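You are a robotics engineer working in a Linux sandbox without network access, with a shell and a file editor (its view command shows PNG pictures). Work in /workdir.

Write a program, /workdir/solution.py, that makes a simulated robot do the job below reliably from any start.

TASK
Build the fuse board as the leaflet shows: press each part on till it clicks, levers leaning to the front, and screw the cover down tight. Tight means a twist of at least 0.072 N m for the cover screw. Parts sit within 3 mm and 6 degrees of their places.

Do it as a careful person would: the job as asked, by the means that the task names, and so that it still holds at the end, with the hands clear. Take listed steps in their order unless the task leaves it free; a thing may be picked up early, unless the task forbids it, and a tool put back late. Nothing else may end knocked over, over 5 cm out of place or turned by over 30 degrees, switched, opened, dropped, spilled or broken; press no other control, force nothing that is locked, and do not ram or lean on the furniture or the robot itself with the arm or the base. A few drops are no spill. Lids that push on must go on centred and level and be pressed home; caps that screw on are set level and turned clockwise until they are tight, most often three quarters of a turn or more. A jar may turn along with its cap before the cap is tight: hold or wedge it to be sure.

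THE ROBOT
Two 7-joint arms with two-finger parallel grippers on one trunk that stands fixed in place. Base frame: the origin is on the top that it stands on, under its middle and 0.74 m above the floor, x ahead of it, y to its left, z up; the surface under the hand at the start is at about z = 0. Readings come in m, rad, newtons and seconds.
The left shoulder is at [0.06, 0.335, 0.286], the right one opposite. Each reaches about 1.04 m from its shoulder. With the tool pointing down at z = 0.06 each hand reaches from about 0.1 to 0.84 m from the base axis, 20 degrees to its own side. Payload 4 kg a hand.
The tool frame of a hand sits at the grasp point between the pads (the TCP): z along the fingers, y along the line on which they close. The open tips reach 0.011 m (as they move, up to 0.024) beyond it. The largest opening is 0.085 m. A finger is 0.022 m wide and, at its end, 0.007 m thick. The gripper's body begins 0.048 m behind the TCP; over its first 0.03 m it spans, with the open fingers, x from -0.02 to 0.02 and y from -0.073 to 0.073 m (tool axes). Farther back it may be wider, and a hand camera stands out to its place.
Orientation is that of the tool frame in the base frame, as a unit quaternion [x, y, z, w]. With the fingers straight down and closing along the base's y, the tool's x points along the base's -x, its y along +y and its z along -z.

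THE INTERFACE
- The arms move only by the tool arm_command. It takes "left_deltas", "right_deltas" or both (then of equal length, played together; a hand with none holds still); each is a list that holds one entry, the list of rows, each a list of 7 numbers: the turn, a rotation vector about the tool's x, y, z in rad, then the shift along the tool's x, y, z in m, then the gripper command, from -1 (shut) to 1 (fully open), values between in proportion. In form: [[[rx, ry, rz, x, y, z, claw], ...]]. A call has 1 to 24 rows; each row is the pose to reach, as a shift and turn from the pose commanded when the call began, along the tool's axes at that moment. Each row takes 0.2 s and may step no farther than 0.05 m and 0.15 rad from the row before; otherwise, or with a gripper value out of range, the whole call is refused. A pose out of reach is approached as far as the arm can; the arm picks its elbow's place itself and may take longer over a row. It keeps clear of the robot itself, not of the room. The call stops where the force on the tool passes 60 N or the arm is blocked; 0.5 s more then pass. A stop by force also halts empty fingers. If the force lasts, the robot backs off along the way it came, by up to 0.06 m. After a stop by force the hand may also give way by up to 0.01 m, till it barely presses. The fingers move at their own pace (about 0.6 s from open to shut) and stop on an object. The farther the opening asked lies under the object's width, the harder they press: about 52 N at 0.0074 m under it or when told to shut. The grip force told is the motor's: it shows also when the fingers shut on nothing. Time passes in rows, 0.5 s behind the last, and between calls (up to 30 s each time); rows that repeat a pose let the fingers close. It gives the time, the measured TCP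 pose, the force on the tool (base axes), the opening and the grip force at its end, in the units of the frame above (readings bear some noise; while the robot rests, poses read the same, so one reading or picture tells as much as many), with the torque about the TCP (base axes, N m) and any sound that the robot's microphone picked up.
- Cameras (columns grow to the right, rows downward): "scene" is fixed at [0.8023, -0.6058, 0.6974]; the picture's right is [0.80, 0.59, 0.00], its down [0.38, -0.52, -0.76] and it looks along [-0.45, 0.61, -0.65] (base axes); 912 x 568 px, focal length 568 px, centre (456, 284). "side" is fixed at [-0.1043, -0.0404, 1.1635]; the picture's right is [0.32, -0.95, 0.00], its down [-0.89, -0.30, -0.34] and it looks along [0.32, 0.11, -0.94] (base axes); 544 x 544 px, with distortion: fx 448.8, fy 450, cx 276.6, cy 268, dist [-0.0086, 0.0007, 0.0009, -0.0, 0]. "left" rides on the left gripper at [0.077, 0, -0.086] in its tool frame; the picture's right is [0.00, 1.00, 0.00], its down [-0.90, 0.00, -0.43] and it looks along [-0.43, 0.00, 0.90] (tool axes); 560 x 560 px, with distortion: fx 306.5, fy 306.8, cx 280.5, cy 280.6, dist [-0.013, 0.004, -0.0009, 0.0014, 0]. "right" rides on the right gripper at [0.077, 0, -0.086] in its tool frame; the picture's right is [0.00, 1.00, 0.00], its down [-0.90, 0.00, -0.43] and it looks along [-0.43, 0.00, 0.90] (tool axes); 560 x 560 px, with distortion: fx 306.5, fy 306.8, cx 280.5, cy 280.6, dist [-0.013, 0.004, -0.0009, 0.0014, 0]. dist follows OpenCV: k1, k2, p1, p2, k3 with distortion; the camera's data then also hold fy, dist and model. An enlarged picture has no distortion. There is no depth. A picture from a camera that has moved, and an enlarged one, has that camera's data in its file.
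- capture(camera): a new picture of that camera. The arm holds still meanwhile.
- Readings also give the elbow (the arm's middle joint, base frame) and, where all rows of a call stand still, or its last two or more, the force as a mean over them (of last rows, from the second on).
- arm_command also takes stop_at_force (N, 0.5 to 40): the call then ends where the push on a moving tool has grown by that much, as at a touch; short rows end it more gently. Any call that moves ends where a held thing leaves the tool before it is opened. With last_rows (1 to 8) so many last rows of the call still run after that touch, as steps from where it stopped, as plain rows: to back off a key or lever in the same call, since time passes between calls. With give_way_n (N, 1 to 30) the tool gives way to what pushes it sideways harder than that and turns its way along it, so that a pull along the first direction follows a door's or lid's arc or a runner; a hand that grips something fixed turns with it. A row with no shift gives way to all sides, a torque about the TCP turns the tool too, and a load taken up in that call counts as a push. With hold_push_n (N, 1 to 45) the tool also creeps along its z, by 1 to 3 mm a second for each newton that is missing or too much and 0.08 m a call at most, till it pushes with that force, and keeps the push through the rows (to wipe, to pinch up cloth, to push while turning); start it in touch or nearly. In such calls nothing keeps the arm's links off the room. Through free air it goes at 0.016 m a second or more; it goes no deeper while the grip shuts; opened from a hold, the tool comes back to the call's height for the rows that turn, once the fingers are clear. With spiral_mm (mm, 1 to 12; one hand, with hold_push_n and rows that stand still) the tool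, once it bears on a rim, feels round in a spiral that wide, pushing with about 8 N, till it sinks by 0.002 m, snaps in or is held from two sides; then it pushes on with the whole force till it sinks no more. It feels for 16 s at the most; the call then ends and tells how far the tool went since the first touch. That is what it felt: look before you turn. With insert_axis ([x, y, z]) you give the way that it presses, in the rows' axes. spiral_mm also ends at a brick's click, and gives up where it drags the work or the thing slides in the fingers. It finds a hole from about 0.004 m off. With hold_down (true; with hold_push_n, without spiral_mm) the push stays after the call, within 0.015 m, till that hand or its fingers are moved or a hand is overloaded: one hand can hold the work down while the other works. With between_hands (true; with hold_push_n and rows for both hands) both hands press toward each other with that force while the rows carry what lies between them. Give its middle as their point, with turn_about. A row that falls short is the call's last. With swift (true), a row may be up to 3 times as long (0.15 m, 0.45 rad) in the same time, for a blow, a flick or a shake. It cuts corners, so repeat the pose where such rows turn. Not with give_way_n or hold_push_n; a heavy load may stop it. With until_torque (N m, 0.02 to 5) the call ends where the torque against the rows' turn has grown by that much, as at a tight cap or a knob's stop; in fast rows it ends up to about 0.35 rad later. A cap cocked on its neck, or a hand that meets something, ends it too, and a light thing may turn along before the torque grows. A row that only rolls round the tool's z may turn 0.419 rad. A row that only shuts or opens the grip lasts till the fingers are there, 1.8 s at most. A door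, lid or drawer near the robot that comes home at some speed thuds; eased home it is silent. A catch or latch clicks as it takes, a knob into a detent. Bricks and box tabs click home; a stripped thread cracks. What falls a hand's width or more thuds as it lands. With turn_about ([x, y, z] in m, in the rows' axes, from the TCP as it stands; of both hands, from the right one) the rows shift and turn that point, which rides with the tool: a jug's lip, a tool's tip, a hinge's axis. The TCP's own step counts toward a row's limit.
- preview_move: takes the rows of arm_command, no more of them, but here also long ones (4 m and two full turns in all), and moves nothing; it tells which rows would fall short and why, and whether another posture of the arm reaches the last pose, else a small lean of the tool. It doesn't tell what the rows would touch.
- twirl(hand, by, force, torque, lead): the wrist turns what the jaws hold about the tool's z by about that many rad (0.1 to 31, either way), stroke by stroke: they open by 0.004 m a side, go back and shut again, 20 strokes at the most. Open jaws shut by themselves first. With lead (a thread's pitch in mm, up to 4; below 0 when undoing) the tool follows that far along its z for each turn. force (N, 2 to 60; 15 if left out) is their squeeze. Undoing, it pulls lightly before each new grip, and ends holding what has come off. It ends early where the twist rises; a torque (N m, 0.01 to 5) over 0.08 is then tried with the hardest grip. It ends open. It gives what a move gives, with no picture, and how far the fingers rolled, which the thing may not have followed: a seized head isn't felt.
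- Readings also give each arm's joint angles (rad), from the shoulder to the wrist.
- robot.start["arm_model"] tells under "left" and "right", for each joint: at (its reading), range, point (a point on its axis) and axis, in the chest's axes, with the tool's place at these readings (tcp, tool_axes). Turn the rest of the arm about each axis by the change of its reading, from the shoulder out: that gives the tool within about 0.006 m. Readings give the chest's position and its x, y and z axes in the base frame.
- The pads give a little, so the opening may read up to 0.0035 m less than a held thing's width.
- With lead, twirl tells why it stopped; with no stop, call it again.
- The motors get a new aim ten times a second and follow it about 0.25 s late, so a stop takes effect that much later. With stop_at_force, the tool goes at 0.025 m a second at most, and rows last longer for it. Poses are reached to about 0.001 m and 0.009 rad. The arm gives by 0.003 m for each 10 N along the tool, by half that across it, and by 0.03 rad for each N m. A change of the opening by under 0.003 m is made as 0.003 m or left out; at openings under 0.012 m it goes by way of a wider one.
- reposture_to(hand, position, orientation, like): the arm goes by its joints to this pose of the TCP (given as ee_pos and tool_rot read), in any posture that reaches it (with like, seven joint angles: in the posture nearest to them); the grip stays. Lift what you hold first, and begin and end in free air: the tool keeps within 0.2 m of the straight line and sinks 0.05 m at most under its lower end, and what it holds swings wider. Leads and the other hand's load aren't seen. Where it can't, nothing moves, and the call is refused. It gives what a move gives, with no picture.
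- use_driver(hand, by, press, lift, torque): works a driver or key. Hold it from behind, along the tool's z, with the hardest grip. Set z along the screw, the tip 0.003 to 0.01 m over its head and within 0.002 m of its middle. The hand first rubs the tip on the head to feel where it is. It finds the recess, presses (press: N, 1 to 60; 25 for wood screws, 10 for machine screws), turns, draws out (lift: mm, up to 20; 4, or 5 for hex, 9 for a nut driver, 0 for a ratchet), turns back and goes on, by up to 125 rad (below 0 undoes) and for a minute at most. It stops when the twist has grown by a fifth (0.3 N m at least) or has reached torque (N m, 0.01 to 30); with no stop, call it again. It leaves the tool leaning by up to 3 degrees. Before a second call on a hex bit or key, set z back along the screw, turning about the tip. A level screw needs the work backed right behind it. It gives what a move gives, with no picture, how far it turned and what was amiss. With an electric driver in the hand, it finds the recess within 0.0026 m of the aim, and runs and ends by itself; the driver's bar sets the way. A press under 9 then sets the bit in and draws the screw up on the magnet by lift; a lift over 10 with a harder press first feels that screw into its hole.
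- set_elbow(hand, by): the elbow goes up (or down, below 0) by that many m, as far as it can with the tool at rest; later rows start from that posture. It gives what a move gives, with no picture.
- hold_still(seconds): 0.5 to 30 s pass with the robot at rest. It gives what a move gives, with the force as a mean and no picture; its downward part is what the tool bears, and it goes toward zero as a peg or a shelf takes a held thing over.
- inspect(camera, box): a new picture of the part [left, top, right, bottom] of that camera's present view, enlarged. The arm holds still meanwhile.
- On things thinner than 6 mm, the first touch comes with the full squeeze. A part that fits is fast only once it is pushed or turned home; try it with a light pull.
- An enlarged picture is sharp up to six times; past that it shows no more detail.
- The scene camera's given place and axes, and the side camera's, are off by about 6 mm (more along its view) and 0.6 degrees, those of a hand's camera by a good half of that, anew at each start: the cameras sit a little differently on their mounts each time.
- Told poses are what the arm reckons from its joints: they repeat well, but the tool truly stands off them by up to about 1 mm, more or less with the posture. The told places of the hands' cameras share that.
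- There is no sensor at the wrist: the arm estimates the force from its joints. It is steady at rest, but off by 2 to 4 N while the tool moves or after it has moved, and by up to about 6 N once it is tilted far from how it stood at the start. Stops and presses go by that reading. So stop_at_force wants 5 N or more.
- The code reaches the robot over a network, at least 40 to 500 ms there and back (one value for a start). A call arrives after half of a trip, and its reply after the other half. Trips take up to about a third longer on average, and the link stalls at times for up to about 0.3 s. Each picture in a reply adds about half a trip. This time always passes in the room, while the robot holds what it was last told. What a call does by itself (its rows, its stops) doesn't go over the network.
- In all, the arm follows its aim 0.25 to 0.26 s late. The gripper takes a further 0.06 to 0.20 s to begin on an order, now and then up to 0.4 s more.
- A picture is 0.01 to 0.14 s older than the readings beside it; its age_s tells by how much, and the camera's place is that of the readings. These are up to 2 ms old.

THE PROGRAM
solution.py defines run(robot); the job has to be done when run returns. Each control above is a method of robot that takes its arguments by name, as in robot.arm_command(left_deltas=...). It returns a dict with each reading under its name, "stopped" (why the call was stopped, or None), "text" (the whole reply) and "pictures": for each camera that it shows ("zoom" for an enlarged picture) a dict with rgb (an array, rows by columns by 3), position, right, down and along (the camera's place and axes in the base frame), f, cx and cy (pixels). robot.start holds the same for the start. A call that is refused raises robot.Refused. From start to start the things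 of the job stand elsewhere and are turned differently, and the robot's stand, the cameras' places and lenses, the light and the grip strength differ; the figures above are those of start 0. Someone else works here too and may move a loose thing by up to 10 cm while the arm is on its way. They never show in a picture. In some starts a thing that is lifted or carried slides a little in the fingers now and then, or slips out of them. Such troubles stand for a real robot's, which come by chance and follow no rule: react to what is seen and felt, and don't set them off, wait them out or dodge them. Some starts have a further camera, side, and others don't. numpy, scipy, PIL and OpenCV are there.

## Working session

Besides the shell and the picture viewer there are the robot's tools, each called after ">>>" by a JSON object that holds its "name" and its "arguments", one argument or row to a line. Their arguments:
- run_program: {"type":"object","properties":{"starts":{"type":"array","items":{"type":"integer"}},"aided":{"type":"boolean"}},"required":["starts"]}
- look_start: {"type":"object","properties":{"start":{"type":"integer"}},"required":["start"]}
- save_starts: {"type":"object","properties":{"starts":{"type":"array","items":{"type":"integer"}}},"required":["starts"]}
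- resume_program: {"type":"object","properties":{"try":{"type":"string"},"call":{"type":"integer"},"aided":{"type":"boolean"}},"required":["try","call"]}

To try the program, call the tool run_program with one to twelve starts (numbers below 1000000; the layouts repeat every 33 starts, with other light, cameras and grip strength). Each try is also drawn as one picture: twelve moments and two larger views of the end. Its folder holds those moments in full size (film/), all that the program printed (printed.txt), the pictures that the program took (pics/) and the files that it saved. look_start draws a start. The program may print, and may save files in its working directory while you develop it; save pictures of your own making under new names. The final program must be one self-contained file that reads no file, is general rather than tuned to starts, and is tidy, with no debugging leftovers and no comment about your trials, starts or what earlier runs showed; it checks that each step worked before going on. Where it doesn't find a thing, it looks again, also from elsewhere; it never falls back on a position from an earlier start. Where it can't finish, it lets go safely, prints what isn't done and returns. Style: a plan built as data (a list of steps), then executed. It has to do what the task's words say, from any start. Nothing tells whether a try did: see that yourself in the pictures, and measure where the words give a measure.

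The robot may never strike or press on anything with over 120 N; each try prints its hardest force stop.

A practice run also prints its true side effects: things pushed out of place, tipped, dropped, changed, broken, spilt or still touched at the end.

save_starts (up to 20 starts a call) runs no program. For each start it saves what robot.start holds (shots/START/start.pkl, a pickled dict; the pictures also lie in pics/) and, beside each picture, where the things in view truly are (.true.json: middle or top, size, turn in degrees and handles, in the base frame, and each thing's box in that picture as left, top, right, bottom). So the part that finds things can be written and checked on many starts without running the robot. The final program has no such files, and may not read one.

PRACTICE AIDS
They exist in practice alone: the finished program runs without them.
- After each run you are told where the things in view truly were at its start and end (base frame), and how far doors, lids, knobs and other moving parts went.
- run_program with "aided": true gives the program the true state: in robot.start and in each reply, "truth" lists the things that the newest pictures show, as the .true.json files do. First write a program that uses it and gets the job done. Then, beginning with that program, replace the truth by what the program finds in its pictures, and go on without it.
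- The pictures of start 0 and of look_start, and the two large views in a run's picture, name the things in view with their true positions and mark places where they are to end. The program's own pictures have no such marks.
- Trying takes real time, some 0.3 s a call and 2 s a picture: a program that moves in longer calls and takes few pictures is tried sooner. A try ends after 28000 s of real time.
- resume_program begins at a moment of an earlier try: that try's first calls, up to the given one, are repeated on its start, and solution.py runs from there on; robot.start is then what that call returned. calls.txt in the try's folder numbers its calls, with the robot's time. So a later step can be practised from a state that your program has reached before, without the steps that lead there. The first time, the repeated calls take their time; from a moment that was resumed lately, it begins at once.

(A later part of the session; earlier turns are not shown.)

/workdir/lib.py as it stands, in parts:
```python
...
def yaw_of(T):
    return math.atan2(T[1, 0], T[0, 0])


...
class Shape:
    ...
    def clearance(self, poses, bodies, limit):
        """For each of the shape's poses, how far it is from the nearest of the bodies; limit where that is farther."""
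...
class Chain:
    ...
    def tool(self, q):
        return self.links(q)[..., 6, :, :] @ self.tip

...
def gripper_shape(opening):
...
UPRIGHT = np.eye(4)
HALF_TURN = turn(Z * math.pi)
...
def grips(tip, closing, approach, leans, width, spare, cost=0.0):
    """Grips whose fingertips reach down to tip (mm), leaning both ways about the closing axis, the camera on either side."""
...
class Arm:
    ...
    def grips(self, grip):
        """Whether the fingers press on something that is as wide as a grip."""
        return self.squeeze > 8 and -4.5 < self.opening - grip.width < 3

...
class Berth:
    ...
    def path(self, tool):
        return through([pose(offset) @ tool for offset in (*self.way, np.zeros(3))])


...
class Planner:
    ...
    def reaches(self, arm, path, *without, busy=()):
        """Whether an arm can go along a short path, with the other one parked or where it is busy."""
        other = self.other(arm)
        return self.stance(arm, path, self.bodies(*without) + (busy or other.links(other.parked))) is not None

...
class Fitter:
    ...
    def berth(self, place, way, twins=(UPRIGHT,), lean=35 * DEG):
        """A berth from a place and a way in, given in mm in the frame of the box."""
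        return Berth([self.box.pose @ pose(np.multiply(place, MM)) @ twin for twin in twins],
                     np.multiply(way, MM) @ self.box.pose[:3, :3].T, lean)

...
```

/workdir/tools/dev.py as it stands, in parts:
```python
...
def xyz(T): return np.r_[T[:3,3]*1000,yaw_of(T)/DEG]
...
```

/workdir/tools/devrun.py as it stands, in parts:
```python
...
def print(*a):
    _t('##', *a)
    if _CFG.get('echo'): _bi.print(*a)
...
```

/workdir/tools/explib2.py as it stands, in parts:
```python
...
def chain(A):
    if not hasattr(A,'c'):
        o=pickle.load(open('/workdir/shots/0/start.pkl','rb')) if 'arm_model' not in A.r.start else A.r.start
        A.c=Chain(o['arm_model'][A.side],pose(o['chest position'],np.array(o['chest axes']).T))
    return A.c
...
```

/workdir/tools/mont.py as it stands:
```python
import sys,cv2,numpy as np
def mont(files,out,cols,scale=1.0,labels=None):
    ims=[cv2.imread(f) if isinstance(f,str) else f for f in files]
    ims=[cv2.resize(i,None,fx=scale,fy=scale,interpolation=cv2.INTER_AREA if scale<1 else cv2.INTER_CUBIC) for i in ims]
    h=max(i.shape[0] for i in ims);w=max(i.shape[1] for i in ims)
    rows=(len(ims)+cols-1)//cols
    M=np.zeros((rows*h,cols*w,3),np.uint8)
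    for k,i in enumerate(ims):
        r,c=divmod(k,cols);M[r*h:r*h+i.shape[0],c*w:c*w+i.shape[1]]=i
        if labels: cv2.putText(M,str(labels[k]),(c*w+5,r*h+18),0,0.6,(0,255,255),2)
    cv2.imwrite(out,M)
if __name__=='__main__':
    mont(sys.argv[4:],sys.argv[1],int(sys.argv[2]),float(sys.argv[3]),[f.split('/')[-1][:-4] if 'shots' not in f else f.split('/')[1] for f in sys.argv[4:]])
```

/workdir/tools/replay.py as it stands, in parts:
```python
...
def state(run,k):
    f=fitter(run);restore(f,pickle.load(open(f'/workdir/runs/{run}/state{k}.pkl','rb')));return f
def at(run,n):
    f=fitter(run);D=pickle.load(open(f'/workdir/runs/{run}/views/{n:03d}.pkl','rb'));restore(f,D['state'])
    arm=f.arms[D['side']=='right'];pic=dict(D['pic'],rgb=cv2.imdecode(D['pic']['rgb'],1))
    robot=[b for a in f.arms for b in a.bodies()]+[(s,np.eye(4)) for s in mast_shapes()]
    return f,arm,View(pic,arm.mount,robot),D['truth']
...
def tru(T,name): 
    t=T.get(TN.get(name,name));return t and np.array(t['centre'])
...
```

```bash
cd /workdir; cat src/i_scout.py src/j_hands.py
```

```text
# ---------------------------------------------------------------- looking

SURVEY_FLOOR = 0.41                 # till the bench is known, the hands stay above this
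WIDE_VIEWS = [                      # arm, camera's place, what it looks at, heading in degrees
    (1, (0.38, -0.13, 0.55), (0.2, -0.13, 0), 20), (1, (0.47, -0.22, 0.55), (0.5, -0.22, 0), 10),
    (1, (0.42, -0.43, 0.55), (0.3, -0.38, 0), -15), (0, (0.4, 0.52, 0.55), (0.22, 0.54, 0), 25),
    (0, (0.46, 0.42, 0.55), (0.48, 0.42, 0), 10), (0, (0.4, 0.13, 0.55), (0.24, 0.13, 0), -25),
    (0, (0.55, 0.08, 0.57), (0.78, 0, 0), -20)]
FOUND = 0.33                        # the grade from which a sighting counts
TRUST = 0.06                        # by how much a new idea of a thing's pose has to beat the old one
RAW_SPREAD = np.array([8 * MM, 8 * MM, 8 * MM, 0.02, 0.02, 0.04])       # the errors of a view before calibration
VIEW_SPREAD = np.array([1.5 * MM, 1.5 * MM, MM, 0.004, 0.004, 0.006])   # and after it
GRIP_SPREAD = np.array([3 * MM, 0.8 * MM, 3 * MM, 0.012, 0.1, 0.012])
PLACE_SPREAD = np.array([2 * MM, 1.5 * MM, 2 * MM, 0.015, 0.03, 0.015])


class Scout:
    """Keeps the poses of the things up to date from the hands' pictures."""

    def __init__(self, planner, pilot):
        self.planner, self.pilot, self.box = planner, pilot, planner.box

    def look(self, arm, at=None, span=0.0):
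        """A view from an arm's camera; enlarged to span around a point, if one is given."""
        robot = [body for each in self.planner.arms for body in each.bodies()] + [(shape, np.eye(4)) for shape in mast_shapes()]
        return View(arm.picture(at, span), arm.mount, robot)

    def vacant(self, thing, at, *without):
        """Whether a thing at a pose would be clear of all else that is known."""
        return thing.shape.clearance(at[None], self.planner.bodies(thing, *without), SNUG)[0] > -3.5 * MM

    def note(self, thing, seen):
        thing.pose, thing.seen = seen.pose, seen
        for other in self.planner.things:
            if other.nest and other.nest[0] is thing:
                other.pose = seen.pose @ other.nest[1]

    def find(self, things, areas, views, fallen=True):
        """Searches areas (view, middle, span) for things and gives each its best sighting that is vacant. Tells those found."""
        sightings, bodies = [], self.planner.bodies(*things)
        for view, middle, span in areas:
            plans = cache(partial(Plan, view, middle=middle, span=span, bodies=bodies))
            for thing in things:
                for template in thing.templates[:None if fallen else len(thing.rests)]:
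                    known = [(thing.pose, TRUST)] if thing.pose is not None and thing.template_at(thing.pose) is template else []
                    for guess, trust in known + [(guess, 0) for guess in plans(template.cell).search(template, 3)]:
                        if self.vacant(thing, guess, *things) and not any(
                                other is thing and np.all(np.less(gap(guess, seen.pose), (2 * template.cell, 0.12))) for _, seen, other in sightings):
                            seen = examine(template, guess, views, bodies, 2 * template.cell)
                            sightings.append((seen.grade + trust, seen, thing))
        missing = list(things)
        for _, seen, thing in sorted(sightings, key=lambda entry: -entry[0]):
            if thing in missing and seen.grade > FOUND and self.vacant(thing, seen.pose, *missing):
                self.note(thing, seen)
                missing.remove(thing)
        return [thing for thing in things if thing not in missing]

    def refine(self, thing, views):
        """Fits a thing that has been found more closely, and checks which way round it is."""
        bodies, middle = self.planner.bodies(thing), pose(thing.shape.middle)
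        seen = examine(thing.seen.template, thing.pose, views, bodies, 3 * MM)
        if template := thing.template_at(turned := seen.pose @ middle @ HALF_TURN @ inv(middle)):
            if (other := examine(template, turned, views, bodies, 3 * MM)).grade > seen.grade + TRUST:
                seen = other
        if seen.grade > FOUND:
            self.note(thing, seen)
        return seen

    def sight(self, thing, view, spread, reaches):
        """A fixed thing as one view shows it, with all the errors of that view."""
        return fit(thing.shape, thing.pose, [view], thing.pose, spread, reaches, self.planner.bodies(thing))

    def calibrate(self, views):
        """Finds how the cameras truly sit on the hands, from (arm, view) of the box."""
        for reaches in ((10 * MM, 6 * MM, 3 * MM, 2 * MM), (3 * MM, 2 * MM, MM)):
            fits = [(arm, view, self.sight(self.box, view, RAW_SPREAD, reaches)) for arm, view in views
                    if view.shows(apply(self.box.pose, self.box.shape.vertices)).mean() > 0.6]
            sightings = [(arm.side, view.told, inv(view.pose) @ seen.pose, seen.doubt) for arm, view, seen in fits if seen.support > 0.45]
            self.box.pose = calibrate(self.box.pose, sightings, {arm.side: arm.mount for arm in self.planner.arms})

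    def fence(self):
        """Keeps the hands from the board behind the things and the wall at their side, and notes where the bench surely is."""
        points = np.vstack([apply(T, shape.vertices) for shape, T in self.planner.bodies()[len(self.planner.fixtures):]] + [np.zeros(3)])
        self.planner.bench = ConvexHull(points[:, :2]).equations
        local = apply(inv(self.box.pose), points[:-1]) / MM
        back, left = max(local[:, 1].max(), 400), local[:, 0].min() - 150
        self.planner.fixtures += [(Shape([solid]), self.box.pose) for solid in (
            block("", both(1500), (back, back + 200), (0, SURVEY_FLOOR / MM)), block("", (left - 300, left), both(1500), (0, 1500)))]
        self.planner.floor = 0.0

    def survey(self):
        """Finds all things from above and calibrates the cameras on the box."""
        planner, arms, areas, views = self.planner, self.planner.arms, [], []
        for arm in arms:
            arm.claw = FULL_OPENING
            arm.rise(max(SURVEY_FLOOR + 0.04 - arm.pose[2, 3], 0))
        planner.floor = SURVEY_FLOOR

        def take(arm, target):
            views.append((arm, view := self.look(arm)))
            areas.append((view, np.array(target), 0.32))

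        for index, eye, target, heading in WIDE_VIEWS:
            if self.pilot.travel(arms[index], eye_pose(eye, target, heading * DEG)):
                take(arms[index], target)
        for view, middle, span in areas:
            last = self.box.seen
            if self.find([self.box], [(view, middle, span)], [view]) and last and last.grade * last.shown > self.box.seen.grade * self.box.seen.shown:
                self.box.pose, self.box.seen = last.pose, last
        if self.box.pose is None:
            raise Stuck("the box can't be found")
        self.calibrate(views)
        leaflet, *others = sorted((thing for thing in planner.things if thing is not self.box and thing.rests), key=lambda thing: -thing.shape.radius)
        behind = apply(self.box.pose, (0, 0.32, 0.1))
        if arm := self.pilot.overlook(arms, behind, 0.52):
            take(arm, behind)
        if not self.find([leaflet], [(view, behind, 0.18) for _, view in views[-4:]], [view for _, view in views]):
            self.search(leaflet, behind)
        for group in (others[:1], others[1:]):
            self.find(group, areas, [view for _, view in views], fallen=False)
        self.fence()
        for arm in arms:
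            bearing = math.atan2(*(self.box.middle - arm.chain.shoulder)[1::-1])
            for angle in (-85, 85, 0):
                if self.pilot.overlook([arm], self.box.middle, 0.25, bearing + (angle + np.array([0, -15, 15])) * DEG):
                    views.append((arm, self.look(arm)))
        self.calibrate(views)
        for thing in others:
            if thing.pose is None:
                self.search(thing)
            else:
                self.refine(thing, [view for _, view in views])

    def search(self, thing, start=None):
        """Looks for a thing from many places, first near to start or to where it was last."""
        if start is None:
            start = np.median([each.middle for each in ([thing] if thing.pose is not None else self.planner.things) if each.pose is not None], axis=0)
        thing.pose = thing.nest = None
        places, bench = grid(*(np.arange(low, high, 0.2) for low, high in BENCH.T), [0.02]), self.planner.bench
        if bench is not None:
            places = places[(places[:, :2] @ bench[:, :2].T + bench[:, 2]).max(1) < 0.12]
        for place in [start * (1, 1, 0) + 0.02 * Z, *places[np.argsort(np.linalg.norm(places - start, axis=1))]]:
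            if arm := self.pilot.overlook([arm for arm in self.planner.arms if not arm.load], place, 0.28 + 1.2 * thing.shape.radius):
                view = self.look(arm)
                self.review(view, thing)
                if self.find([thing], [(view, place, 0.22)], [view]):
                    self.refine(thing, [view])
                    return
        raise Stuck(f"the {thing.name} can't be found")

    def review(self, view, *without):
        """Checks the loose things that a view shows, and follows those that have been moved."""
        for thing in self.planner.things:
            if thing.loose and thing.pose is not None and thing.seen and thing not in without and view.shows(thing.middle[None])[0]:
                here = examine(thing.seen.template, thing.pose, [view], self.planner.bodies(thing), 3 * MM)
                if here.shown > 0.7 and here.grade < 0.7 * FOUND:
                    before = thing.seen
                    if self.find([thing], [(view, thing.middle, 0.13)], [view]) and thing.seen.grade < 1.5 * FOUND:
                        self.note(thing, before)

    def respot(self, arm, thing):
        """Looks at a thing on the bench anew. Tells whether it is in the picture."""
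        view = self.look(arm)
        self.review(view, thing)
        if not thing.nest:
            return bool(self.find([thing], [(view, thing.middle, 0.12)], [view])) and self.refine(thing, [view]).shown > 0.4
        self.refine(thing.nest[0], [view])
        seen = fit(thing.shape, thing.pose, [self.look(arm, thing.middle, 0.04)], thing.pose, VIEW_SPREAD * (1, 1, 0, 0, 0, 0),
                   (2 * MM, MM, MM / 2), self.planner.bodies(thing))
        thing.pose = seen.pose
        return seen.support > 0.35

    def sense_load(self, arm, view):
        """Finds how a held thing sits between the pads. Tells how well the view bears that out."""
        thing, size = arm.load, min(1, arm.load.shape.radius / 0.04)
        settle = partial(best_fit, thing.shape, thing.pose, [view], arm.pads, GRIP_SPREAD, bodies=self.planner.bodies(thing))
        seen = settle(steps(x=(-5, 0, 5), z=(-5, 0, 5)) * size)
        if seen.support < 0.66:
            seen = settle(steps(x=np.arange(-14, 15, 7) * size, z=np.arange(-14, 15, 7) * size, pitch=np.arange(-24, 25, 12)))
        arm.hold(thing, replace(arm.grip, pose=inv(seen.pose) @ arm.pose))
        return seen.support

    def anchor(self, view, thing):
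        """Shifts a view so that a fixed thing shows where it is known to be. Gives the shift; None if too little of it shows."""
        seen = self.sight(thing, view, VIEW_SPREAD, (4 * MM, 2 * MM, MM, MM / 2))
        if seen.support < 0.4 or np.linalg.det(seen.doubt) > np.prod(VIEW_SPREAD ** 2) / 500:
            return None
        view.told = (error := thing.pose @ inv(seen.pose)) @ view.told
        return error

    def gauge(self, thing, views, anchor, holder=None):
        """Fits a thing, held or in place, as views show it against a fixed one. The first view is the holder's, if there is one."""
        errors = [self.anchor(view, anchor) for view in views]
        own = errors[0] if holder and errors[0] is not None else np.eye(4)
        frame = own @ holder.pads if holder else thing.pose @ pose(thing.shape.middle)
        seen = best_fit(thing.shape, own @ thing.pose, [view for view, error in zip(views, errors) if error is not None], frame,
                        PLACE_SPREAD, [*steps(x=(0, -3, 3)), *steps(z=(-3, 3))], self.planner.bodies(thing))
        if own is errors[0]:
            holder.hold(thing, replace(holder.grip, pose=inv(seen.pose) @ own @ holder.pose))
        return seen


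# ---------------------------------------------------------------- taking, passing on and setting down

TOUCH = 9                           # newtons by which the push grows when the hand meets something


class Hands:
    """Gets a thing into the grip that its berth calls for."""

    def __init__(self, planner, pilot, scout):
        self.planner, self.pilot, self.scout = planner, pilot, scout

    def holder(self, thing):
        return next((arm for arm in self.planner.arms if arm.load is thing), None)

    def arrive(self, arm, path, alone=True):
        """Brings the tool to the start of a short path that it has to follow next."""
        if not self.pilot.travel(arm, path[0], path, alone):
            raise Snag(f"no route for the {arm.side} arm")

    def see_load(self, arm):
        """Looks at what a hand holds. Gives the view, and whether the thing could be made out in it."""
        thing = arm.load
        if not arm.grips(arm.grip):
            raise Snag(f"the {thing.name} is no longer held as it was")
        view = self.scout.look(arm, *(thing.middle, 0.045) if thing.shape.radius < 0.02 else ())
        return view, self.scout.sense_load(arm, view) > 0.38

    def check_load(self, arm):
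        """The same in free air, where a thing that can't be made out is laid down to be taken anew. Gives the view."""
        thing, (view, clear) = arm.load, self.see_load(arm)
        if not clear:
            arm.play([arm.pose] * 2)
            if arm.grips(arm.grip):
                self.lay_down(arm)
                self.scout.search(thing)
            raise Snag(f"the {thing.name} can't be made out in the hand")
        return view

    def approach(self, thing, holds):
        """Brings a hand over a thing for the first of the (arm, grip) that has a route, and gives that pair or None."""
        for arm, grip in itertools.islice(holds, 6):
            path, arm.claw = descent(thing.pose @ grip.pose), grip.ready
            if self.pilot.travel(arm, path[0], path):
                return arm, grip
        return None

    def pick(self, thing, arm, grip):
        """Takes the thing over which the hand hovers."""
        for _ in range(3):
            before = thing.pose
            if not self.scout.respot(arm, thing):
                self.scout.search(thing)
            distance, angle = gap(before, thing.pose)
            tool = thing.pose @ grip.pose
            if gap(arm.pose, raised(tool, HOVER))[0] > 0.02 or angle > 0.3 or self.planner.fits(arm, thing, thing.pose, grip) == math.inf:
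                raise Snag(f"the {thing.name} is not as it was")
            arm.go(raised(tool, HOVER))
            if distance < 5 * MM:
                break
        if arm.feel(tool, TOUCH) and arm.pose[2, 3] > tool[2, 3] + 2.5 * MM:
            arm.go(raised(tool, HOVER))
            raise Snag(f"the hand met something over the {thing.name}")
        arm.set_claw(0)
        if not arm.grips(grip):
            width = arm.opening
            arm.set_claw(max(grip.ready, width + SLACK))
            arm.go(raised(tool, HOVER))
            raise Snag(f"the fingers shut to {width:.0f} mm at the {thing.name}")
        thing.nest, thing.taken_from = None, thing.pose
        arm.hold(thing, grip)
        arm.go(raised(arm.pose, HOVER), 0.012)
        self.check_load(arm)

    @staticmethod
    def ease(arm, resting):
        """Lets a downward push go, without leaving the place."""
        for _ in range(3):
            if (push := arm.force[2] - resting) > 4:
                arm.rise((push - 1) * GIVE)

    def let_go(self, arm, opening, at):
        """Leaves the held thing at a pose, and rises clear of it."""
        thing = arm.load
        arm.hold(None, None)
        thing.pose = at
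        arm.set_claw(opening)
        arm.rise(HOVER)

    def set_down(self, arm, at):
        """Sets the held thing on the bench."""
        thing = arm.load
        self.arrive(arm, descent(at @ arm.grip.pose))
        self.scout.review(self.check_load(arm), thing)
        tool = at @ arm.grip.pose
        if not self.scout.vacant(thing, at) or gripper_shape(arm.grip.width).lowest(tool) < 0:
            raise Snag(f"the {thing.name} can't be set down as planned")
        arm.go(raised(tool, HOVER))
        resting = arm.force[2]
        if not arm.feel(raised(tool, 6 * MM), TOUCH):
            arm.feel(raised(tool, -3 * MM), 5, 1.2 * MM)
        if arm.pose[2, 3] > tool[2, 3] + 5 * MM:
            arm.go(raised(tool, HOVER))
            raise Snag(f"something is under the {thing.name}")
        self.ease(arm, resting)
        self.let_go(arm, arm.grip.ready, at)
        if not self.scout.respot(arm, thing):
            self.scout.search(thing)

    def lay_down(self, arm):
        """Lowers what a hand holds, however it sits there, till it touches a free part of the bench, and lets go."""
        thing = arm.load
        for tool in itertools.islice(self.planner.clearings(arm), 5):
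            if self.pilot.travel(arm, top := raised(tool, thing.shape.radius + HOVER), through([top, tool])):
                resting = arm.force[2]
                arm.feel(tool, 6)
                self.ease(arm, resting)
                return self.let_go(arm, FULL_OPENING, thing.pose)
        raise Stuck(f"there is no place to set the {thing.name} down")

    def hand_over(self, giver, meeting):
        thing, taker, grip = giver.load, self.planner.other(giver), meeting.grip
        self.arrive(giver, advance(meeting.pose @ giver.grip.pose)[::-1])
        taker.claw = grip.ready
        self.arrive(taker, advance(thing.pose @ grip.pose), alone=False)
        giver.play([giver.pose])
        self.check_load(giver)
        if not self.planner.compatible(giver.grip, grip, 2 * SNUG):
            raise Snag(f"the {thing.name} has slid too far to be handed over")
        frame, starts = pose(thing.middle, taker.pose[:3, :3]), steps(x=(-3.5, 0, 3.5), y=(-3, 0, 3))
        tool = best_fit(thing.shape, thing.pose, [self.scout.look(taker)], frame, np.repeat([1.5 * MM, 0.01], 3), starts, ()).pose @ grip.pose
        taker.go(clear := tool @ shift(z=-STANDOFF))
        if not taker.feel(tool, TOUCH):
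            taker.set_claw(0)
        if taker.claw or not taker.grips(grip):
            taker.set_claw(grip.ready)
            taker.go(clear)
            raise Snag(f"the {taker.side} hand didn't get hold of the {thing.name}")
        giver.set_claw(giver.grip.ready)
        giver.hold(None, None)
        taker.hold(thing, grip)
        giver.go(giver.pose @ shift(z=-STANDOFF), 0.015)

    def clear_away(self, blocker, thing):
        """Moves a part that is in the way to a free place well away from a thing."""
        everyway = [(arm, grip, grip.cost) for arm in self.planner.arms for grip in blocker.grips]
        if not (hold := self.approach(blocker, (hold[:2] for hold in self.planner.holds(blocker, blocker.pose, everyway)))):
            raise Stuck(f"the {blocker.name} is in the way and can't be reached")
        self.pick(blocker, *hold)
        self.put_aside(hold[0], thing.middle)

    def put_aside(self, arm, away_from=None):
        everyway = [(each, grip, grip.cost) for each in self.planner.arms for grip in arm.load.grips]
        if (at := self.planner.stopover(arm, thing := arm.load, arm.grip, everyway, away_from)) is not None:
            return self.set_down(arm, at)
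        self.lay_down(arm)
        self.scout.search(thing)

    def bring(self, thing, berth):
        """Ends with the thing held over its berth. Gives the arm, and the pose that the thing is to get."""
        planner = self.planner
        for arm in planner.arms:
            if arm.load not in (None, thing):
                self.put_aside(arm)
        finishers = planner.finishers(thing, berth)
        for _ in range(12):
            if not (arm := self.holder(thing)):
                if hold := self.approach(thing, planner.first_holds(thing, finishers)):
                    self.pick(thing, *hold)
                elif blocker := planner.blocker(thing):
                    self.clear_away(blocker, thing)
                else:
                    self.scout.search(thing)
                    raise Snag(f"no way to take the {thing.name} is found")
            elif docking := planner.docking(arm, thing, arm.grip, berth):
                self.arrive(arm, berth.path(docking[1] @ arm.grip.pose))
                self.check_load(arm)
                if planner.docking(arm, thing, arm.grip, replace(berth, poses=[docking[1]])):
                    return arm, docking[1]
            elif meeting := planner.meeting(arm, thing, arm.grip, finishers):
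                self.hand_over(arm, meeting)
            elif (at := planner.stopover(arm, thing, arm.grip, finishers)) is not None \
                    or (at := planner.stopover(arm, thing, arm.grip, planner.turners(thing, finishers))) is not None:
                self.set_down(arm, at)
            else:
                self.put_aside(arm)
        raise Snag(f"the {thing.name} doesn't get into a good grip")

    def take_stock(self):
        """After a snag: finds out whether what was held still is."""
        for arm in self.planner.arms:
            arm.play([arm.pose] * 2)
            if (thing := arm.load) and not arm.grips(arm.grip):
                if arm.opening > 3:
                    self.lay_down(arm)
                arm.hold(None, None)
                arm.set_claw(FULL_OPENING)
                self.scout.search(thing)
```

```bash
cd /workdir; cat src/k_fitter.py src/z_plan.py tools/devrun.py tools/build.py tools/replay.py tools/summ.py; cat tmp/a7.py
```

```text
# ---------------------------------------------------------------- the steps of the job

PUSHES = (24, 36, 48)               # newtons, tried in turn till a part clicks
TWIST = 0.16                        # N m to which the screws are done up
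SEATED = 2.4 * MM, 4 * DEG          # how far from its place a part may be seen to sit


class Landing:
    """Guides a thing to its berth under the eyes of both hands, measuring it against a fixed anchor."""

    def __init__(self, hands, thing, berth, anchor, span=0.11):
        self.hands, self.scout, self.thing, self.berth, self.anchor, self.span = hands, hands.scout, thing, berth, anchor, span
        self.arm, self.target = hands.bring(thing, berth)
        marks = thing.shape.skin[thing.shape.skin[:, 2] < 0.051]
        self.focus = marks.mean(0)
        self.helper = hands.pilot.watch(self.arm, self.target, apply(self.target, marks[::len(marks) // 40]))
        self.tool, self.top, self.resting = self.target @ self.arm.grip.pose, self.arm.pose[2, 3], self.arm.force[2]

    @property
    def height(self):
        """Of the thing above its place."""
        return self.arm.pose[2, 3] - self.tool[2, 3]

    def back_out(self, reason):
        self.arm.rise(max(self.top - self.arm.pose[2, 3], 0))
        raise Snag(f"the {self.thing.name} {reason}")

    def views(self, *arms):
        here, there = apply(self.thing.pose, self.focus), apply(self.target, self.focus)
        return [self.scout.look(arm, (here + there) / 2, self.span + np.linalg.norm(here - there) / 2) for arm in arms if arm]

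    def locate(self):
        """Finds where the held thing is, and so where the tool has to go. Gives the thing's pose."""
        if not self.arm.grips(self.arm.grip):
            self.back_out("is no longer held as it was")
        seen = self.scout.gauge(self.thing, [self.hands.see_load(self.arm)[0], *self.views(self.helper)], self.anchor, self.arm)
        self.tool = self.target @ inv(seen.pose) @ self.arm.pose
        return seen.pose

    def descend(self):
        """Takes the thing along its way, and holds it exactly at the last point of that."""
        arm, way = self.arm, self.berth.way
        self.locate()
        if not self.hands.planner.docking(arm, self.thing, arm.grip, replace(self.berth, poses=[self.target])):
            self.back_out("has slid in the fingers")
        arm.go(pose(way[0]) @ self.tool)
        arm.trim(pose(way[0]) @ self.tool)
        self.resting, arm.heard = arm.force[2], ""
        for offset in way[1:]:
            if arm.feel(pose(offset) @ self.tool, TOUCH):
                self.back_out(f"met something {self.height / MM:.0f} mm above its place")
        for _ in range(3):
            self.locate()
            goal = pose(way[-1]) @ self.tool
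            distance, angle = gap(arm.pose, goal)
            if distance > 7 * MM or angle > 5 * DEG:
                self.back_out("has slid in the fingers")
            if np.abs(goal - arm.pose)[:2, 3].max() < 0.45 * MM and angle < 0.8 * DEG:
                break
            arm.play([goal])
            arm.trim(goal)

    def touch(self, depth=2 * MM, force=7):
        """Goes straight down till it touches, but no more than depth below the place."""
        self.arm.feel(raised(self.arm.pose, -self.height - depth), force, 2.5 * MM)

    def press(self):
        """Pushes down ever harder till there is a click. Tells whether there was one."""
        arm = self.arm
        for push in PUSHES:
            if "snap" not in arm.heard and (missing := push - arm.force[2] + self.resting) > 5:
                arm.feel(raised(arm.pose, -2 * missing * GIVE - 2 * MM), min(missing, 40), 1.5 * MM)
        self.hands.ease(arm, self.resting)
        return "snap" in arm.heard

    def release(self):
        """Lets go, and gives the thing's pose as it is then seen."""
        self.hands.ease(self.arm, self.resting)
        self.hands.let_go(self.arm, self.arm.grip.width + SLACK, self.target)
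        self.thing.loose, self.thing.seen = False, None
        return self.scout.gauge(self.thing, self.views(self.arm, self.helper), self.anchor)


class Fitter:
    def __init__(self, robot, things):
        self.things = {thing.name: thing for thing in things}
        self.arms, self.box = [Arm(robot, "left"), Arm(robot, "right")], self.things["box"]
        self.planner = Planner(self.arms, self.box, things, [(shape, np.eye(4)) for shape in mast_shapes()])
        self.pilot = Pilot(self.planner)
        self.scout = Scout(self.planner, self.pilot)
        self.hands = Hands(self.planner, self.pilot, self.scout)

    def berth(self, place, way, twins=(UPRIGHT,), lean=35 * DEG):
        """A berth from a place and a way in, given in mm in the frame of the box."""
        return Berth([self.box.pose @ pose(np.multiply(place, MM)) @ twin for twin in twins],
                     np.multiply(way, MM) @ self.box.pose[:3, :3].T, lean)

    def survey(self):
        self.scout.survey()

    def press_on(self, name, place, way, twins=(UPRIGHT,)):
        landing = Landing(self.hands, self.things[name], self.berth(place, way, twins), self.box)
        landing.descend()
        landing.touch()
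        if landing.height > 8.5 * MM:
            landing.back_out(f"met something {landing.height / MM:.0f} mm above its place")
        if not landing.press():
            landing.back_out("didn't click")
        landing.release()

    def put_on_cover(self, name, place, way):
        landing = Landing(self.hands, self.things[name], self.berth(place, way), self.box, span=0.19)
        landing.descend()
        landing.touch()
        landing.release()

    def withdraw(self):
        for arm in self.arms:
            self.pilot.park(arm)


# ---------------------------------------------------------------- the plan

MODULES = {"isolator": "red", "surge module": "orange", "earth leakage trip": "black", "purple breaker": "purple",
           "blue breaker": "blue", "grey breaker": "grey", "yellow breaker": "yellow", "green breaker": "green", "blank": "dark"}
ONTO_RAIL = [(-2.5, 0, 92), (-2.5, 0, 28), (-0.2, 0, 25), (0, 0, 11)]
TRIES = 6


def make_things():
    holder = Thing("screw holder", holder_shape((-HOLDER_X, HOLDER_X)), [UPRIGHT], bulk=holder_shape(), loose=False)
    return [Thing("box", box_shape(), [UPRIGHT], loose=False), holder, screw("left screw", holder, -HOLDER_X), screw("right screw", holder, HOLDER_X),
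            Thing("leaflet", leaflet_shape(), [shift(y=-95 * MM)], bulk=leaflet_bulk(), loose=False),
            *itertools.starmap(module, MODULES.items()), bar("green bar", "green"), bar("blue bar", "blue"), busbar(), cover(), driver()]


def make_plan():
    """The steps in the leaflet's order: a label, what to do, and with what. Places are in mm in the frame of the box."""
    plan = [("find everything", Fitter.survey, {})]
    plan += [(f"press on the {name}", Fitter.press_on, dict(name=name, place=(x, TRAY_Y, 30.5), way=[(0, 0, 60), (0, 0, 10)], twins=[UPRIGHT, HALF_TURN]))
             for name, x in (("green bar", -TRAY_X), ("blue bar", TRAY_X))]
    plan += [(f"press on the {name}", Fitter.press_on, dict(name=name, place=(SLOTS[colour][0], RAIL_Y, 9), way=ONTO_RAIL))
             for name, colour in MODULES.items()]
    plan += [("press on the busbar", Fitter.press_on, dict(name="busbar", place=(-27, -52, 51.5), way=[(0, 0, 50), (0, 0, 12)])),
             ("put on the cover", Fitter.put_on_cover, dict(name="cover", place=(0, 0, 40), way=[(0, 0, 62), (0, 0, 4)])),
             ("take the hands away", Fitter.withdraw, {})]
    return plan


def carry_out(fitter, action, arguments):
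    """Does one step, taking it up again after each snag."""
    for attempt in range(TRIES):
        try:
            if attempt:
                fitter.hands.take_stock()
            return action(fitter, **arguments)
        except Snag as snag:
            print(f"  {snag}")
    raise Stuck("it went wrong too often")


def run(robot):
    fitter, plan = Fitter(robot, make_things()), make_plan()
    for index, (label, action, arguments) in enumerate(plan):
        print(label)
        try:
            carry_out(fitter, action, arguments)
        except Stuck as reason:
            print(f"Stopped: {reason}. Not done: {'; '.join(step[0] for step in plan[index:])}.")
            return
    print("The fuse board is built.")


# ================================================================ development harness
import pickle as _pk, time as _tm, os as _os, sys as _sys, traceback as _tb, builtins as _bi, resource as _rs
_CFG = eval(open('/workdir/tmp/cfg.txt').read())
_LOG = open('trace.txt', 'w'); _ST = dict(calls=0, t=0.0, pic=None, truth={}, fitter=None); _VIEWS = []
np.set_printoptions(precision=1, suppress=True, linewidth=200)
def _t(*a): _bi.print(f"[{_ST['calls']} {_ST['t']:.0f}s]", *a, file=_LOG, flush=True)
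def print(*a):
    _t('##', *a)
    if _CFG.get('echo'): _bi.print(*a)
class _Spy:
    def __init__(s, r): s.r, s.Refused, s.start = r, r.Refused, r.start
    def __getattr__(s, n):
        def f(**k):
            _ST['calls'] += 1
            o = getattr(s.r, n)(**k); _ST['t'] = o.get('time_s', _ST['t'])
            for t in o.get('truth') or []: _ST['truth'][t['name']] = t
            side = k.get('hand') or k.get('camera') or ('left' if 'left_deltas' in k else 'right')
            if side not in ('left', 'right'): return o
            rows = k.get(side + '_deltas', [[]])[0]
            extra = [l for l in o['text'].split('\n') if not l.startswith(('left_', 'right_', 'chest', 'time_s', 'left j', 'right j'))]
            if n not in ('capture', 'inspect'):
                _t(' ', side[0], n.replace('arm_command', 'mv'), len(rows), {a: b for a, b in k.items() if a not in ('left_deltas', 'right_deltas', 'hand', 'position', 'orientation', 'like')} or '',
                   np.array(o[side + '_ee_pos']) * 1000, 'F', np.array(o[side + '_ft_force']), 'op %.1f' % (o[side + '_opening'] * 1000), 'g', o[side + '_gripper_force'],
                   *(['q', np.array(o[side + '_joint angles'])] if len(rows) > 6 and not k.get('stop_at_force') or not rows else []), *extra)
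            return o
        return f
def _wrap(cls, name, after):
    old = getattr(cls, name)
    def new(self, *a, **k):
        t = _tm.process_time(); r = old(self, *a, **k); after(self, r, _tm.process_time() - t, *a, **k); return r
    setattr(cls, name, new)
def _state(f):
    return dict(things={t.name: (t.pose, t.loose, t.seen and (t.seen.grade, next(i for i, x in enumerate(t.templates) if x is t.seen.template), t.seen.shown), t.nest is not None, t.taken_from) for t in f.planner.things},
                arms=[(a.mount.copy(), a.load and a.load.name, a.grip and vars(a.grip), a.claw, a.pose, a.q, a.opening) for a in f.arms], bench=f.planner.bench,
                fix=[(s.vertices, T) for s, T in f.planner.fixtures[2:]], calls=_ST['calls'], extra={k: v for k, v in vars(f).items() if isinstance(v, (dict, set)) and k != 'things'})
def _restore(f, S):
    for t in f.planner.things:
        t.pose, t.loose, s, nest, t.taken_from = S['things'][t.name]; t.nest = t.nest if nest else None
        t.seen = s and Sighting(s[0], t.pose, t.templates[s[1]], s[2])
    for a, (m, load, grip, claw, *_) in zip(f.arms, S['arms']):
        a.mount[:] = m; a.claw = claw; a.load = load and f.things[load]; a.grip = grip and Grip(**grip)
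    f.planner.bench = S['bench']; f.planner.fixtures += [(Shape([('', v)]), T) for v, T in S['fix']]; _ST['calls'] = S['calls']; vars(f).update(S.get('extra', {}))
def _looked(self, v, dt, arm, *a, **k):
    _t('  look', arm.side, len(_VIEWS)); _VIEWS.append(0)
    pic = dict(v.picture, rgb=cv2.imencode('.png', v.picture['rgb'])[1])
    _pk.dump(dict(pic=pic, side=arm.side, state=_state(_ST['fitter']), truth=dict(_ST['truth'])), open('views/%03d.pkl' % (len(_VIEWS) - 1), 'wb'))
def _found(self, r, dt, things, *a): _t('  find %.1fs' % dt, *[f"{t.name}:{t.seen.grade:.2f}@{t.middle * 1000}" if t in r else t.name + ':NONE' for t in things])
def _sensed(self, r, dt, arm, *a, **k):
    near = min(arm.load.grips, key=lambda g: np.dot(gap(g.pose, arm.grip.pose), (1, .03))); D = inv(near.pose @ shift(z=.02)) @ arm.grip.pose @ shift(z=.02)
    _t('  in hand %.1fs' % dt, arm.load.name, 'support %.2f' % r, D[:3, 3] * 1000, rotvec(D) / DEG)
_wrap(Scout, 'look', _looked); _wrap(Scout, 'find', _found); _wrap(Scout, 'sense_load', _sensed)
_wrap(Scout, 'anchor', lambda s, r, dt, v, t: _ST.setdefault('anch', []).append('None' if r is None else str((apply(r, t.middle) - t.middle) @ t.pose[:3, :3] * 1000)))
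_oldinit = Landing.__init__
def _init(self, *a, **k): _ST['L'] = self; _oldinit(self, *a, **k); _t('  helper', self.helper and (self.helper.side, (self.helper.pose[:3, 2] @ self.target[:3, :3]).round(1)))
Landing.__init__ = _init
def _gauged(s, r, dt, thing, views, anchor, holder=None):
    T = _ST['L'].target if 'L' in _ST else thing.pose; B = s.box.pose[:3, :3]; tr = _ST['truth'].get(_TN.get(thing.name, thing.name))
    _t('  gauge' if holder else '## seat', '%.2f' % r.support, (r.pose - T)[:3, 3] @ B * 1000, rotvec(r.pose @ inv(T)) @ B / DEG, 'anch', *_ST.pop('anch', []),
       *(['true', (tr['centre'] - apply(T, thing.shape.middle)) @ B * 1000] if tr else []))
_TN = {'green bar': 'green terminal bar', 'blue bar': 'blue terminal bar', 'isolator': 'main isolator', 'blank': 'blank module', 'cover': 'fuse board cover', 'screwdriver': 'green screwdriver'}
_wrap(Scout, 'gauge', _gauged)
_wrap(Scout, 'calibrate', lambda s, r, dt, *a: _t('  cal', s.box.pose[:2, 3] * 1000, *[a.mount * 1000 for a in s.planner.arms]))
_wrap(Planner, 'route', lambda s, r, dt, *a: (r is None or dt > 1.5) and _t('  route %.1fs' % dt, 'NONE' if r is None else len(r)))
_wrap(Hands, 'approach', lambda s, r, dt, *a: _t('  approach %.1fs' % dt, r and (r[0].side, r[1].width, round(r[1].cost, 2), round(math.degrees(math.acos(min(1, -r[0].pose[2, 2])))))))
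_carry = carry_out
def run(robot):
    _os.makedirs('views', exist_ok=True); t0 = _tm.time(); spy = _Spy(robot); first = 0; start = int(_os.getcwd().split('start')[-1])
    if 'resume' in _CFG:
        d, first = _CFG['resume']; spy.start = {**_pk.load(open(f'/workdir/runs/{d}/start.pkl', 'rb')), **{k: v for k, v in robot.start.items() if k != 'pictures'}}
    _pk.dump(_pk.load(open(f'/workdir/runs/{d}/start.pkl', 'rb')) if first else dict(robot.start), open('start.pkl', 'wb'))
    f = _ST['fitter'] = Fitter(spy, make_things()); plan = make_plan(); snags = 0
    if first:
        o = _pk.load(open('start.pkl', 'rb'))
        for a in f.arms: a.camera = Arm(type('R', (), dict(start=o)), a.side).camera
        _restore(f, _pk.load(open(f'/workdir/runs/{d}/state{first}.pkl', 'rb')))
    try:
        if 'exp' in _CFG: return experiment(f, robot)
        for i, (label, action, arguments) in enumerate(plan):
            if i < first: continue
            _pk.dump(_state(f), open(f'state{i}.pkl', 'wb'))
            if i >= _CFG.get('until', 99): break
            print('STEP', i, label); _carry(f, action, arguments)
        _t('## END')
    except Stuck as e:
        _t('## STUCK', e); _bi.print('STUCK', e)
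        if hasattr(f, 'give_up'): f.give_up()
    except Exception: _t('## CRASH', _tb.format_exc()); _bi.print('CRASH')
    _t('## cpu %.0f wall %.0f mem %d' % (_tm.process_time(), _tm.time() - t0, _rs.getrusage(0).ru_maxrss // 1024))
import glob,sys
src=''.join(open(f).read() for f in sorted(glob.glob('/workdir/src/*.py')))
open('/workdir/lib.py','w').write(src)
if len(sys.argv)>1: open('/workdir/solution.py','w').write(src+''.join(open(f).read() for f in sys.argv[1:] if f!='final'))
from dev import *
TN={'green bar':'green terminal bar','blue bar':'blue terminal bar','isolator':'main isolator','blank':'blank module','cover':'fuse board cover','screwdriver':'green screwdriver'}
_F={}
def restore(f,S):
    for t in f.planner.things:
        t.pose,t.loose,s,*m=S['things'].get(t.name,(None,t.loose,None))
        if m: t.nest=(f.things['screw holder'],shift(-.022 if 'left' in t.name else .022,0,.006)) if m[0] else None
        t.seen=s and Sighting(s[0],t.pose,t.templates[s[1]],s[2])
    for a,(m,load,grip,claw,P,q,op) in zip(f.arms,S['arms']):
        a.mount[:]=m;a.claw=claw;a.load=load and f.things[load];a.grip=grip and Grip(**grip);a.pose=P;a.q=q;a.opening=op
    f.planner.bench=S['bench'];f.planner.fixtures[2:]=[(Shape([('',v)]),T) for v,T in S['fix']]
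def fitter(run):
    if run not in _F:
        st=pickle.load(open(f'/workdir/runs/{run}/start.pkl','rb'))
        _F[run]=Fitter(type('R',(),dict(start=st)),make_things())
    return _F[run]
def state(run,k):
    f=fitter(run);restore(f,pickle.load(open(f'/workdir/runs/{run}/state{k}.pkl','rb')));return f
def at(run,n):
    f=fitter(run);D=pickle.load(open(f'/workdir/runs/{run}/views/{n:03d}.pkl','rb'));restore(f,D['state'])
    arm=f.arms[D['side']=='right'];pic=dict(D['pic'],rgb=cv2.imdecode(D['pic']['rgb'],1))
    robot=[b for a in f.arms for b in a.bodies()]+[(s,np.eye(4)) for s in mast_shapes()]
    return f,arm,View(pic,arm.mount,robot),D['truth']
def nviews(run): return len(glob.glob(f'/workdir/runs/{run}/views/*.pkl'))
def tru(T,name): 
    t=T.get(TN.get(name,name));return t and np.array(t['centre'])
def runs(p): return sorted((d.split('/')[-1] for d in glob.glob(f'/workdir/runs/{p}*')),key=lambda d:(d.split('_')[0],int(d.split('start')[1])))
import sys,glob,re
for d in sorted(glob.glob(f'/workdir/runs/{sys.argv[1]}*'),key=lambda d:(d.split('_')[0],int(d.split('start')[1]))):
    out=[];step=''
    for l in open(d+'/trace.txt'):
        m=re.match(r'\[(\d+) (\d+)s\] ## (.*)',l)
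        if not m: continue
        t=m.group(3).strip()
        if t.startswith('STEP'): step=t.split()[1]; continue
        if t.startswith('clicked True'): continue
        if t.startswith('seat'):
            v=[float(x) for x in re.findall(r'-?\d+\.?\d*',t)]
            if '-v' not in sys.argv and max(map(abs,v[1:7]))<0.9 and v[0]>0.55: continue
            t=re.sub(r' +',' ',re.sub('anch.*?(true|$)',' T',t))
        out.append(f"{step}@{m.group(1)}:{t}" if not t.startswith(('END','cpu')) else t+(f' {m.group(2)}s' if t=='END' else ''))
    print(d.split('/')[-1],' | '.join(out))
import sys; sys.path.insert(0,'/workdir/tools')
from replay import *
for run in ('022_start14','022_start0'):
    f=state(run,1); t=f.things['green bar']
    for a in f.arms: a.q=a.parked; a.pose=a.chain.tool(a.q)
    b=f.berth((-58,66,30.5),[(0,0,60),(0,0,10)],[UPRIGHT,HALF_TURN]); fin=f.planner.finishers(t,b)
    print(run,len(fin),xyz(f.things['leaflet'].pose),[xyz(T) for s,T in f.planner.fixtures[2:3]],[(s.low*1000,s.high*1000) for s,T in f.planner.fixtures[2:]])
    print([(x.name,xyz(x.pose).round()) for x in f.planner.things if x.pose is not None and x.name in('cover','screwdriver','busbar','screw holder')])
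```

```bash
cd /workdir; cat > tmp/a7.py <<'EOF'
import sys; sys.path.insert(0,'/workdir/tools')
from replay import *
for run in ('022_start14',):
    f=state(run,1); t=f.things['green bar']; P=f.planner
    for a in f.arms: a.q=a.parked; a.pose=a.chain.tool(a.q)
    b=f.berth((-58,66,30.5),[(0,0,60),(0,0,10)],[UPRIGHT,HALF_TURN])
    g=t.grips[0]; tool=b.poses[0]@g.pose; path=b.path(tool)
    for x in P.things:
        if x.pose is not None: print(x.name,xyz(x.pose).round(), round(math.degrees(yaw_of(x.pose))), (gripper_shape(g.width).clearance(path,[(x.bulk or x.shape,x.pose)],0.1).min()*1000).round(1))
    for s,T in P.fixtures: print('fix',s.low*1000,s.high*1000,(gripper_shape(g.width).clearance(path,[(s,T)],0.1).min()*1000).round(1))
    print(P.floor,[P.reaches(a,path,t) for a in f.arms])
EOF
python tools/build.py; python tmp/a7.py
```

```text
box [316. 186.   0. -90.] -90 8.8
screw holder [226. 420.   0.  90.] 90 100.0
leaflet [532. 185.   0. -90.] -90 100.0
isolator [ 127. -230.   18.  -82.] -82 100.0
surge module [ 358. -231.    0.  -73.] -73 100.0
earth leakage trip [358. -14.  18. 175.] 175 100.0
purple breaker [ 332. -171.    0.  -78.] -78 100.0
blue breaker [274. -45.   0. -97.] -97 100.0
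grey breaker [ 107.  -58.    0. -117.] -117 100.0
yellow breaker [ 203. -280.    0.  -78.] -78 100.0
green breaker [231. -87.   0. -85.] -85 100.0
blank [407. 255.   0.  -5.] -5 -3.0
green bar [475. -60.   8.  97.] 97 100.0
blue bar [ 525. -185.    8. -153.] -153 100.0
busbar [130. 547.   0.  83.] 83 100.0
cover [453. 534.   0.   9.] 9 80.1
screwdriver [496.  54.   4. -85.] -85 61.4
fix [-51.19 -51.19   0.  ] [51.19 51.19 85.  ] 100.0
fix [-212.17  -31.     70.  ] [  66.   31. 1100.] 100.0
fix [-1500.     412.14     0.  ] [1500.    612.14  410.  ] 100.0
fix [ -919.89 -1500.       0.  ] [-619.89 1500.   1500.  ] 100.0
0.0 [True, False]
```

```bash
cd /workdir; grep -n "find" runs/022_start14/trace.txt | head -20 | cut -c1-900; python - <<'EOF'
import sys; sys.path.insert(0,'/workdir/tools')
from replay import *
f,arm,view,T=at('022_start14',10)
print(tru(T,'blank'))
EOF
cat tools/dev.py; ls tmp | head -100
```

```text
1:[0 0s] ## STEP 0 find everything
23:[21 35s]   find 1.0s box:0.34@[307.3 186.1  37. ]
24:[21 35s]   find 0.5s box:0.39@[313.8 186.6  37. ]
25:[21 35s]   find 0.3s box:NONE
26:[21 35s]   find 0.7s box:0.64@[318.  186.9  37. ]
27:[21 35s]   find 0.5s box:0.59@[317.8 187.5  37. ]
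28:[21 35s]   find 0.5s box:0.46@[321.8 186.6  37. ]
29:[21 35s]   find 0.5s box:0.38@[318.2 188.   37. ]
41:[21 35s]   find 4.2s leaflet:0.79@[610.9 183.6 132.5] cover:0.76@[454.5 534.   25. ]
42:[21 35s]   find 26.3s screw holder:0.70@[227.5 420.1  13. ] isolator:0.44@[ 124.6 -190.3   17.8] surge module:0.55@[ 361.3 -231.4   37.2] earth leakage trip:0.37@[400.7 -19.2  17.8] purple breaker:0.52@[ 334.4 -172.2   41. ] blue breaker:0.58@[275.8 -45.7  41. ] grey breaker:0.60@[109.4 -58.7  41. ] yellow breaker:0.50@[ 204.4 -281.8   41. ] green breaker:0.54@[234.2 -88.1  41. ] blank:0.45@[407.1 255.4  36. ] green bar:0.64@[489. -60.   8.] blue bar:0.68@[ 522.  -175.1    8. ] busbar:0.79@[132.7 547.2   9.5] screwdriver:0.62@[488.2 154.2  11.5]
91:[44 118s]   find 0.1s green bar:0.81@[487.  -59.3   8. ]
108:[58 142s]   find 0.1s green bar:0.80@[500.2 -84.9   8. ]
112:[60 143s]   find 0.1s green bar:0.79@[500.  -84.8   8. ]
128:[73 163s]   find 0.1s green bar:0.81@[500.1 -85.5   8. ]
132:[75 165s]   find 0.1s green bar:0.78@[500.2 -85.2   8. ]
150:[90 185s]   find 0.1s green bar:0.80@[499.8 -83.8   8. ]
154:[92 187s]   find 0.1s green bar:0.76@[500.  -84.2   8. ]
170:[105 207s]   find 0.1s green bar:0.76@[499.9 -85.4   8. ]
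174:[107 208s]   find 0.1s green bar:0.80@[500.  -85.5   8. ]
190:[120 228s]   find 0.1s green bar:0.83@[499.8 -85.    8. ]
[ 0.4  -0.12  0.04]
import sys,os,pickle,json,glob,time
sys.path[:0]=['/workdir','/workdir/tools']
os.environ['OMP_NUM_THREADS']=os.environ['OPENBLAS_NUM_THREADS']='1'
os.system('python /workdir/tools/build.py')
from lib import *
from mont import mont
np.set_printoptions(precision=2,suppress=True,linewidth=180)
RUNS={int(d.split('start')[1]):d for d in glob.glob('/workdir/runs/01[78]_start*')}
def load(s):
    L=pickle.load(open(RUNS[s]+'/log.pkl','rb'));return L[0]['start'],{l['tag']:l for l in L[1:]}
def truth(s):
    th={}
    ts=[t for f in glob.glob(f'/workdir/shots/{s}/pics/*.true.json') for t in json.load(open(f))['things']]
    if s in RUNS: ts+=[t for l in load(s)[1].values() for t in l['truth']]
    for t in ts:
        n=t['name']
        if n=='leaflet' and t['centre'][0]>0.8: continue
        if n=='cover screw': th.setdefault(n,{})[tuple(t['centre'])]=t
        else: th[n]=t
    return th
def draw(v,bodies,scale=1,crop=None,bodies2=()):
    im=cv2.resize(v.picture['rgb'][:,:,::-1].copy(),None,fx=scale,fy=scale,interpolation=cv2.INTER_CUBIC)
    for bs,col in ((bodies,(255,0,255)),(bodies2,(255,255,0))):
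      for S,T in bs:
        P=S.outline(apply(inv(T),v.pose[:3,3]),max(0.0005,v.grain(apply(T,S.middle))*3/scale))[0]
        if not len(P): continue
        for u,w in (v.project(apply(T,P))+0.5)*scale-0.5:
            if abs(u)<5000 and abs(w)<5000: cv2.circle(im,(int(u*16),int(w*16)),8,col,-1,cv2.LINE_AA,4)
    if crop is not None:
        P,h=crop;u,w=((v.project(np.asarray(P))+0.5)*scale).astype(int);im=cv2.copyMakeBorder(im,h,h,h,h,0)
        u=np.clip(u,0,560*scale);w=np.clip(w,0,560*scale);im=im[w:w+2*h,u:u+2*h].copy()
    return im
def xyz(T): return np.r_[T[:3,3]*1000,yaw_of(T)/DEG]
def truebox(s):
    c=np.mean(list(truth(s)['cover screw']),0);return shift(c[0],c[1])@turn(Z*(-90*DEG if s not in(16,22) else math.pi))@shift(.235,.09)
FING=Shape([block('',both(16),(k*42,k*75),(-90,12)) for k in(-1,1)]+[block('',both(37),both(37),(-100,-48))])
def views(s,tags=None):
    box,M=pickle.load(open('/workdir/tmp/CAL.pkl','rb'))[s];st,L=load(s)
    return box,{t:View(l['pic'],M[l['side']].copy(),[(FING,pose(l['p'],l['R']))]) for t,l in L.items() if tags is None or t in tags}
NAMES={'blank module':'dark','green breaker':'green','yellow breaker':'yellow','grey breaker':'grey','blue breaker':'blue','purple breaker':'purple','earth leakage trip':'black','surge module':'orange','main isolator':'red'}
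CAL.pkl
GT.pkl
Pbox.pkl
a.png
a1.py
a2.py
a3.py
a4.py
a5.py
a6.py
a7.py
b.png
c.py
cal.pkl
cfg.txt
det.py
e1.py
e2.py
e3.py
e4.py
e5.py
gt.py
k1.py
k2.py
lay.py
m.png
mbox.py
mbox2.py
mcov.py
mem.txt
mmod.py
o.png
o1
o2
pall.sh
plantest.py
pt2.py
src_ctx4
t.py
v.py
x1.py
```

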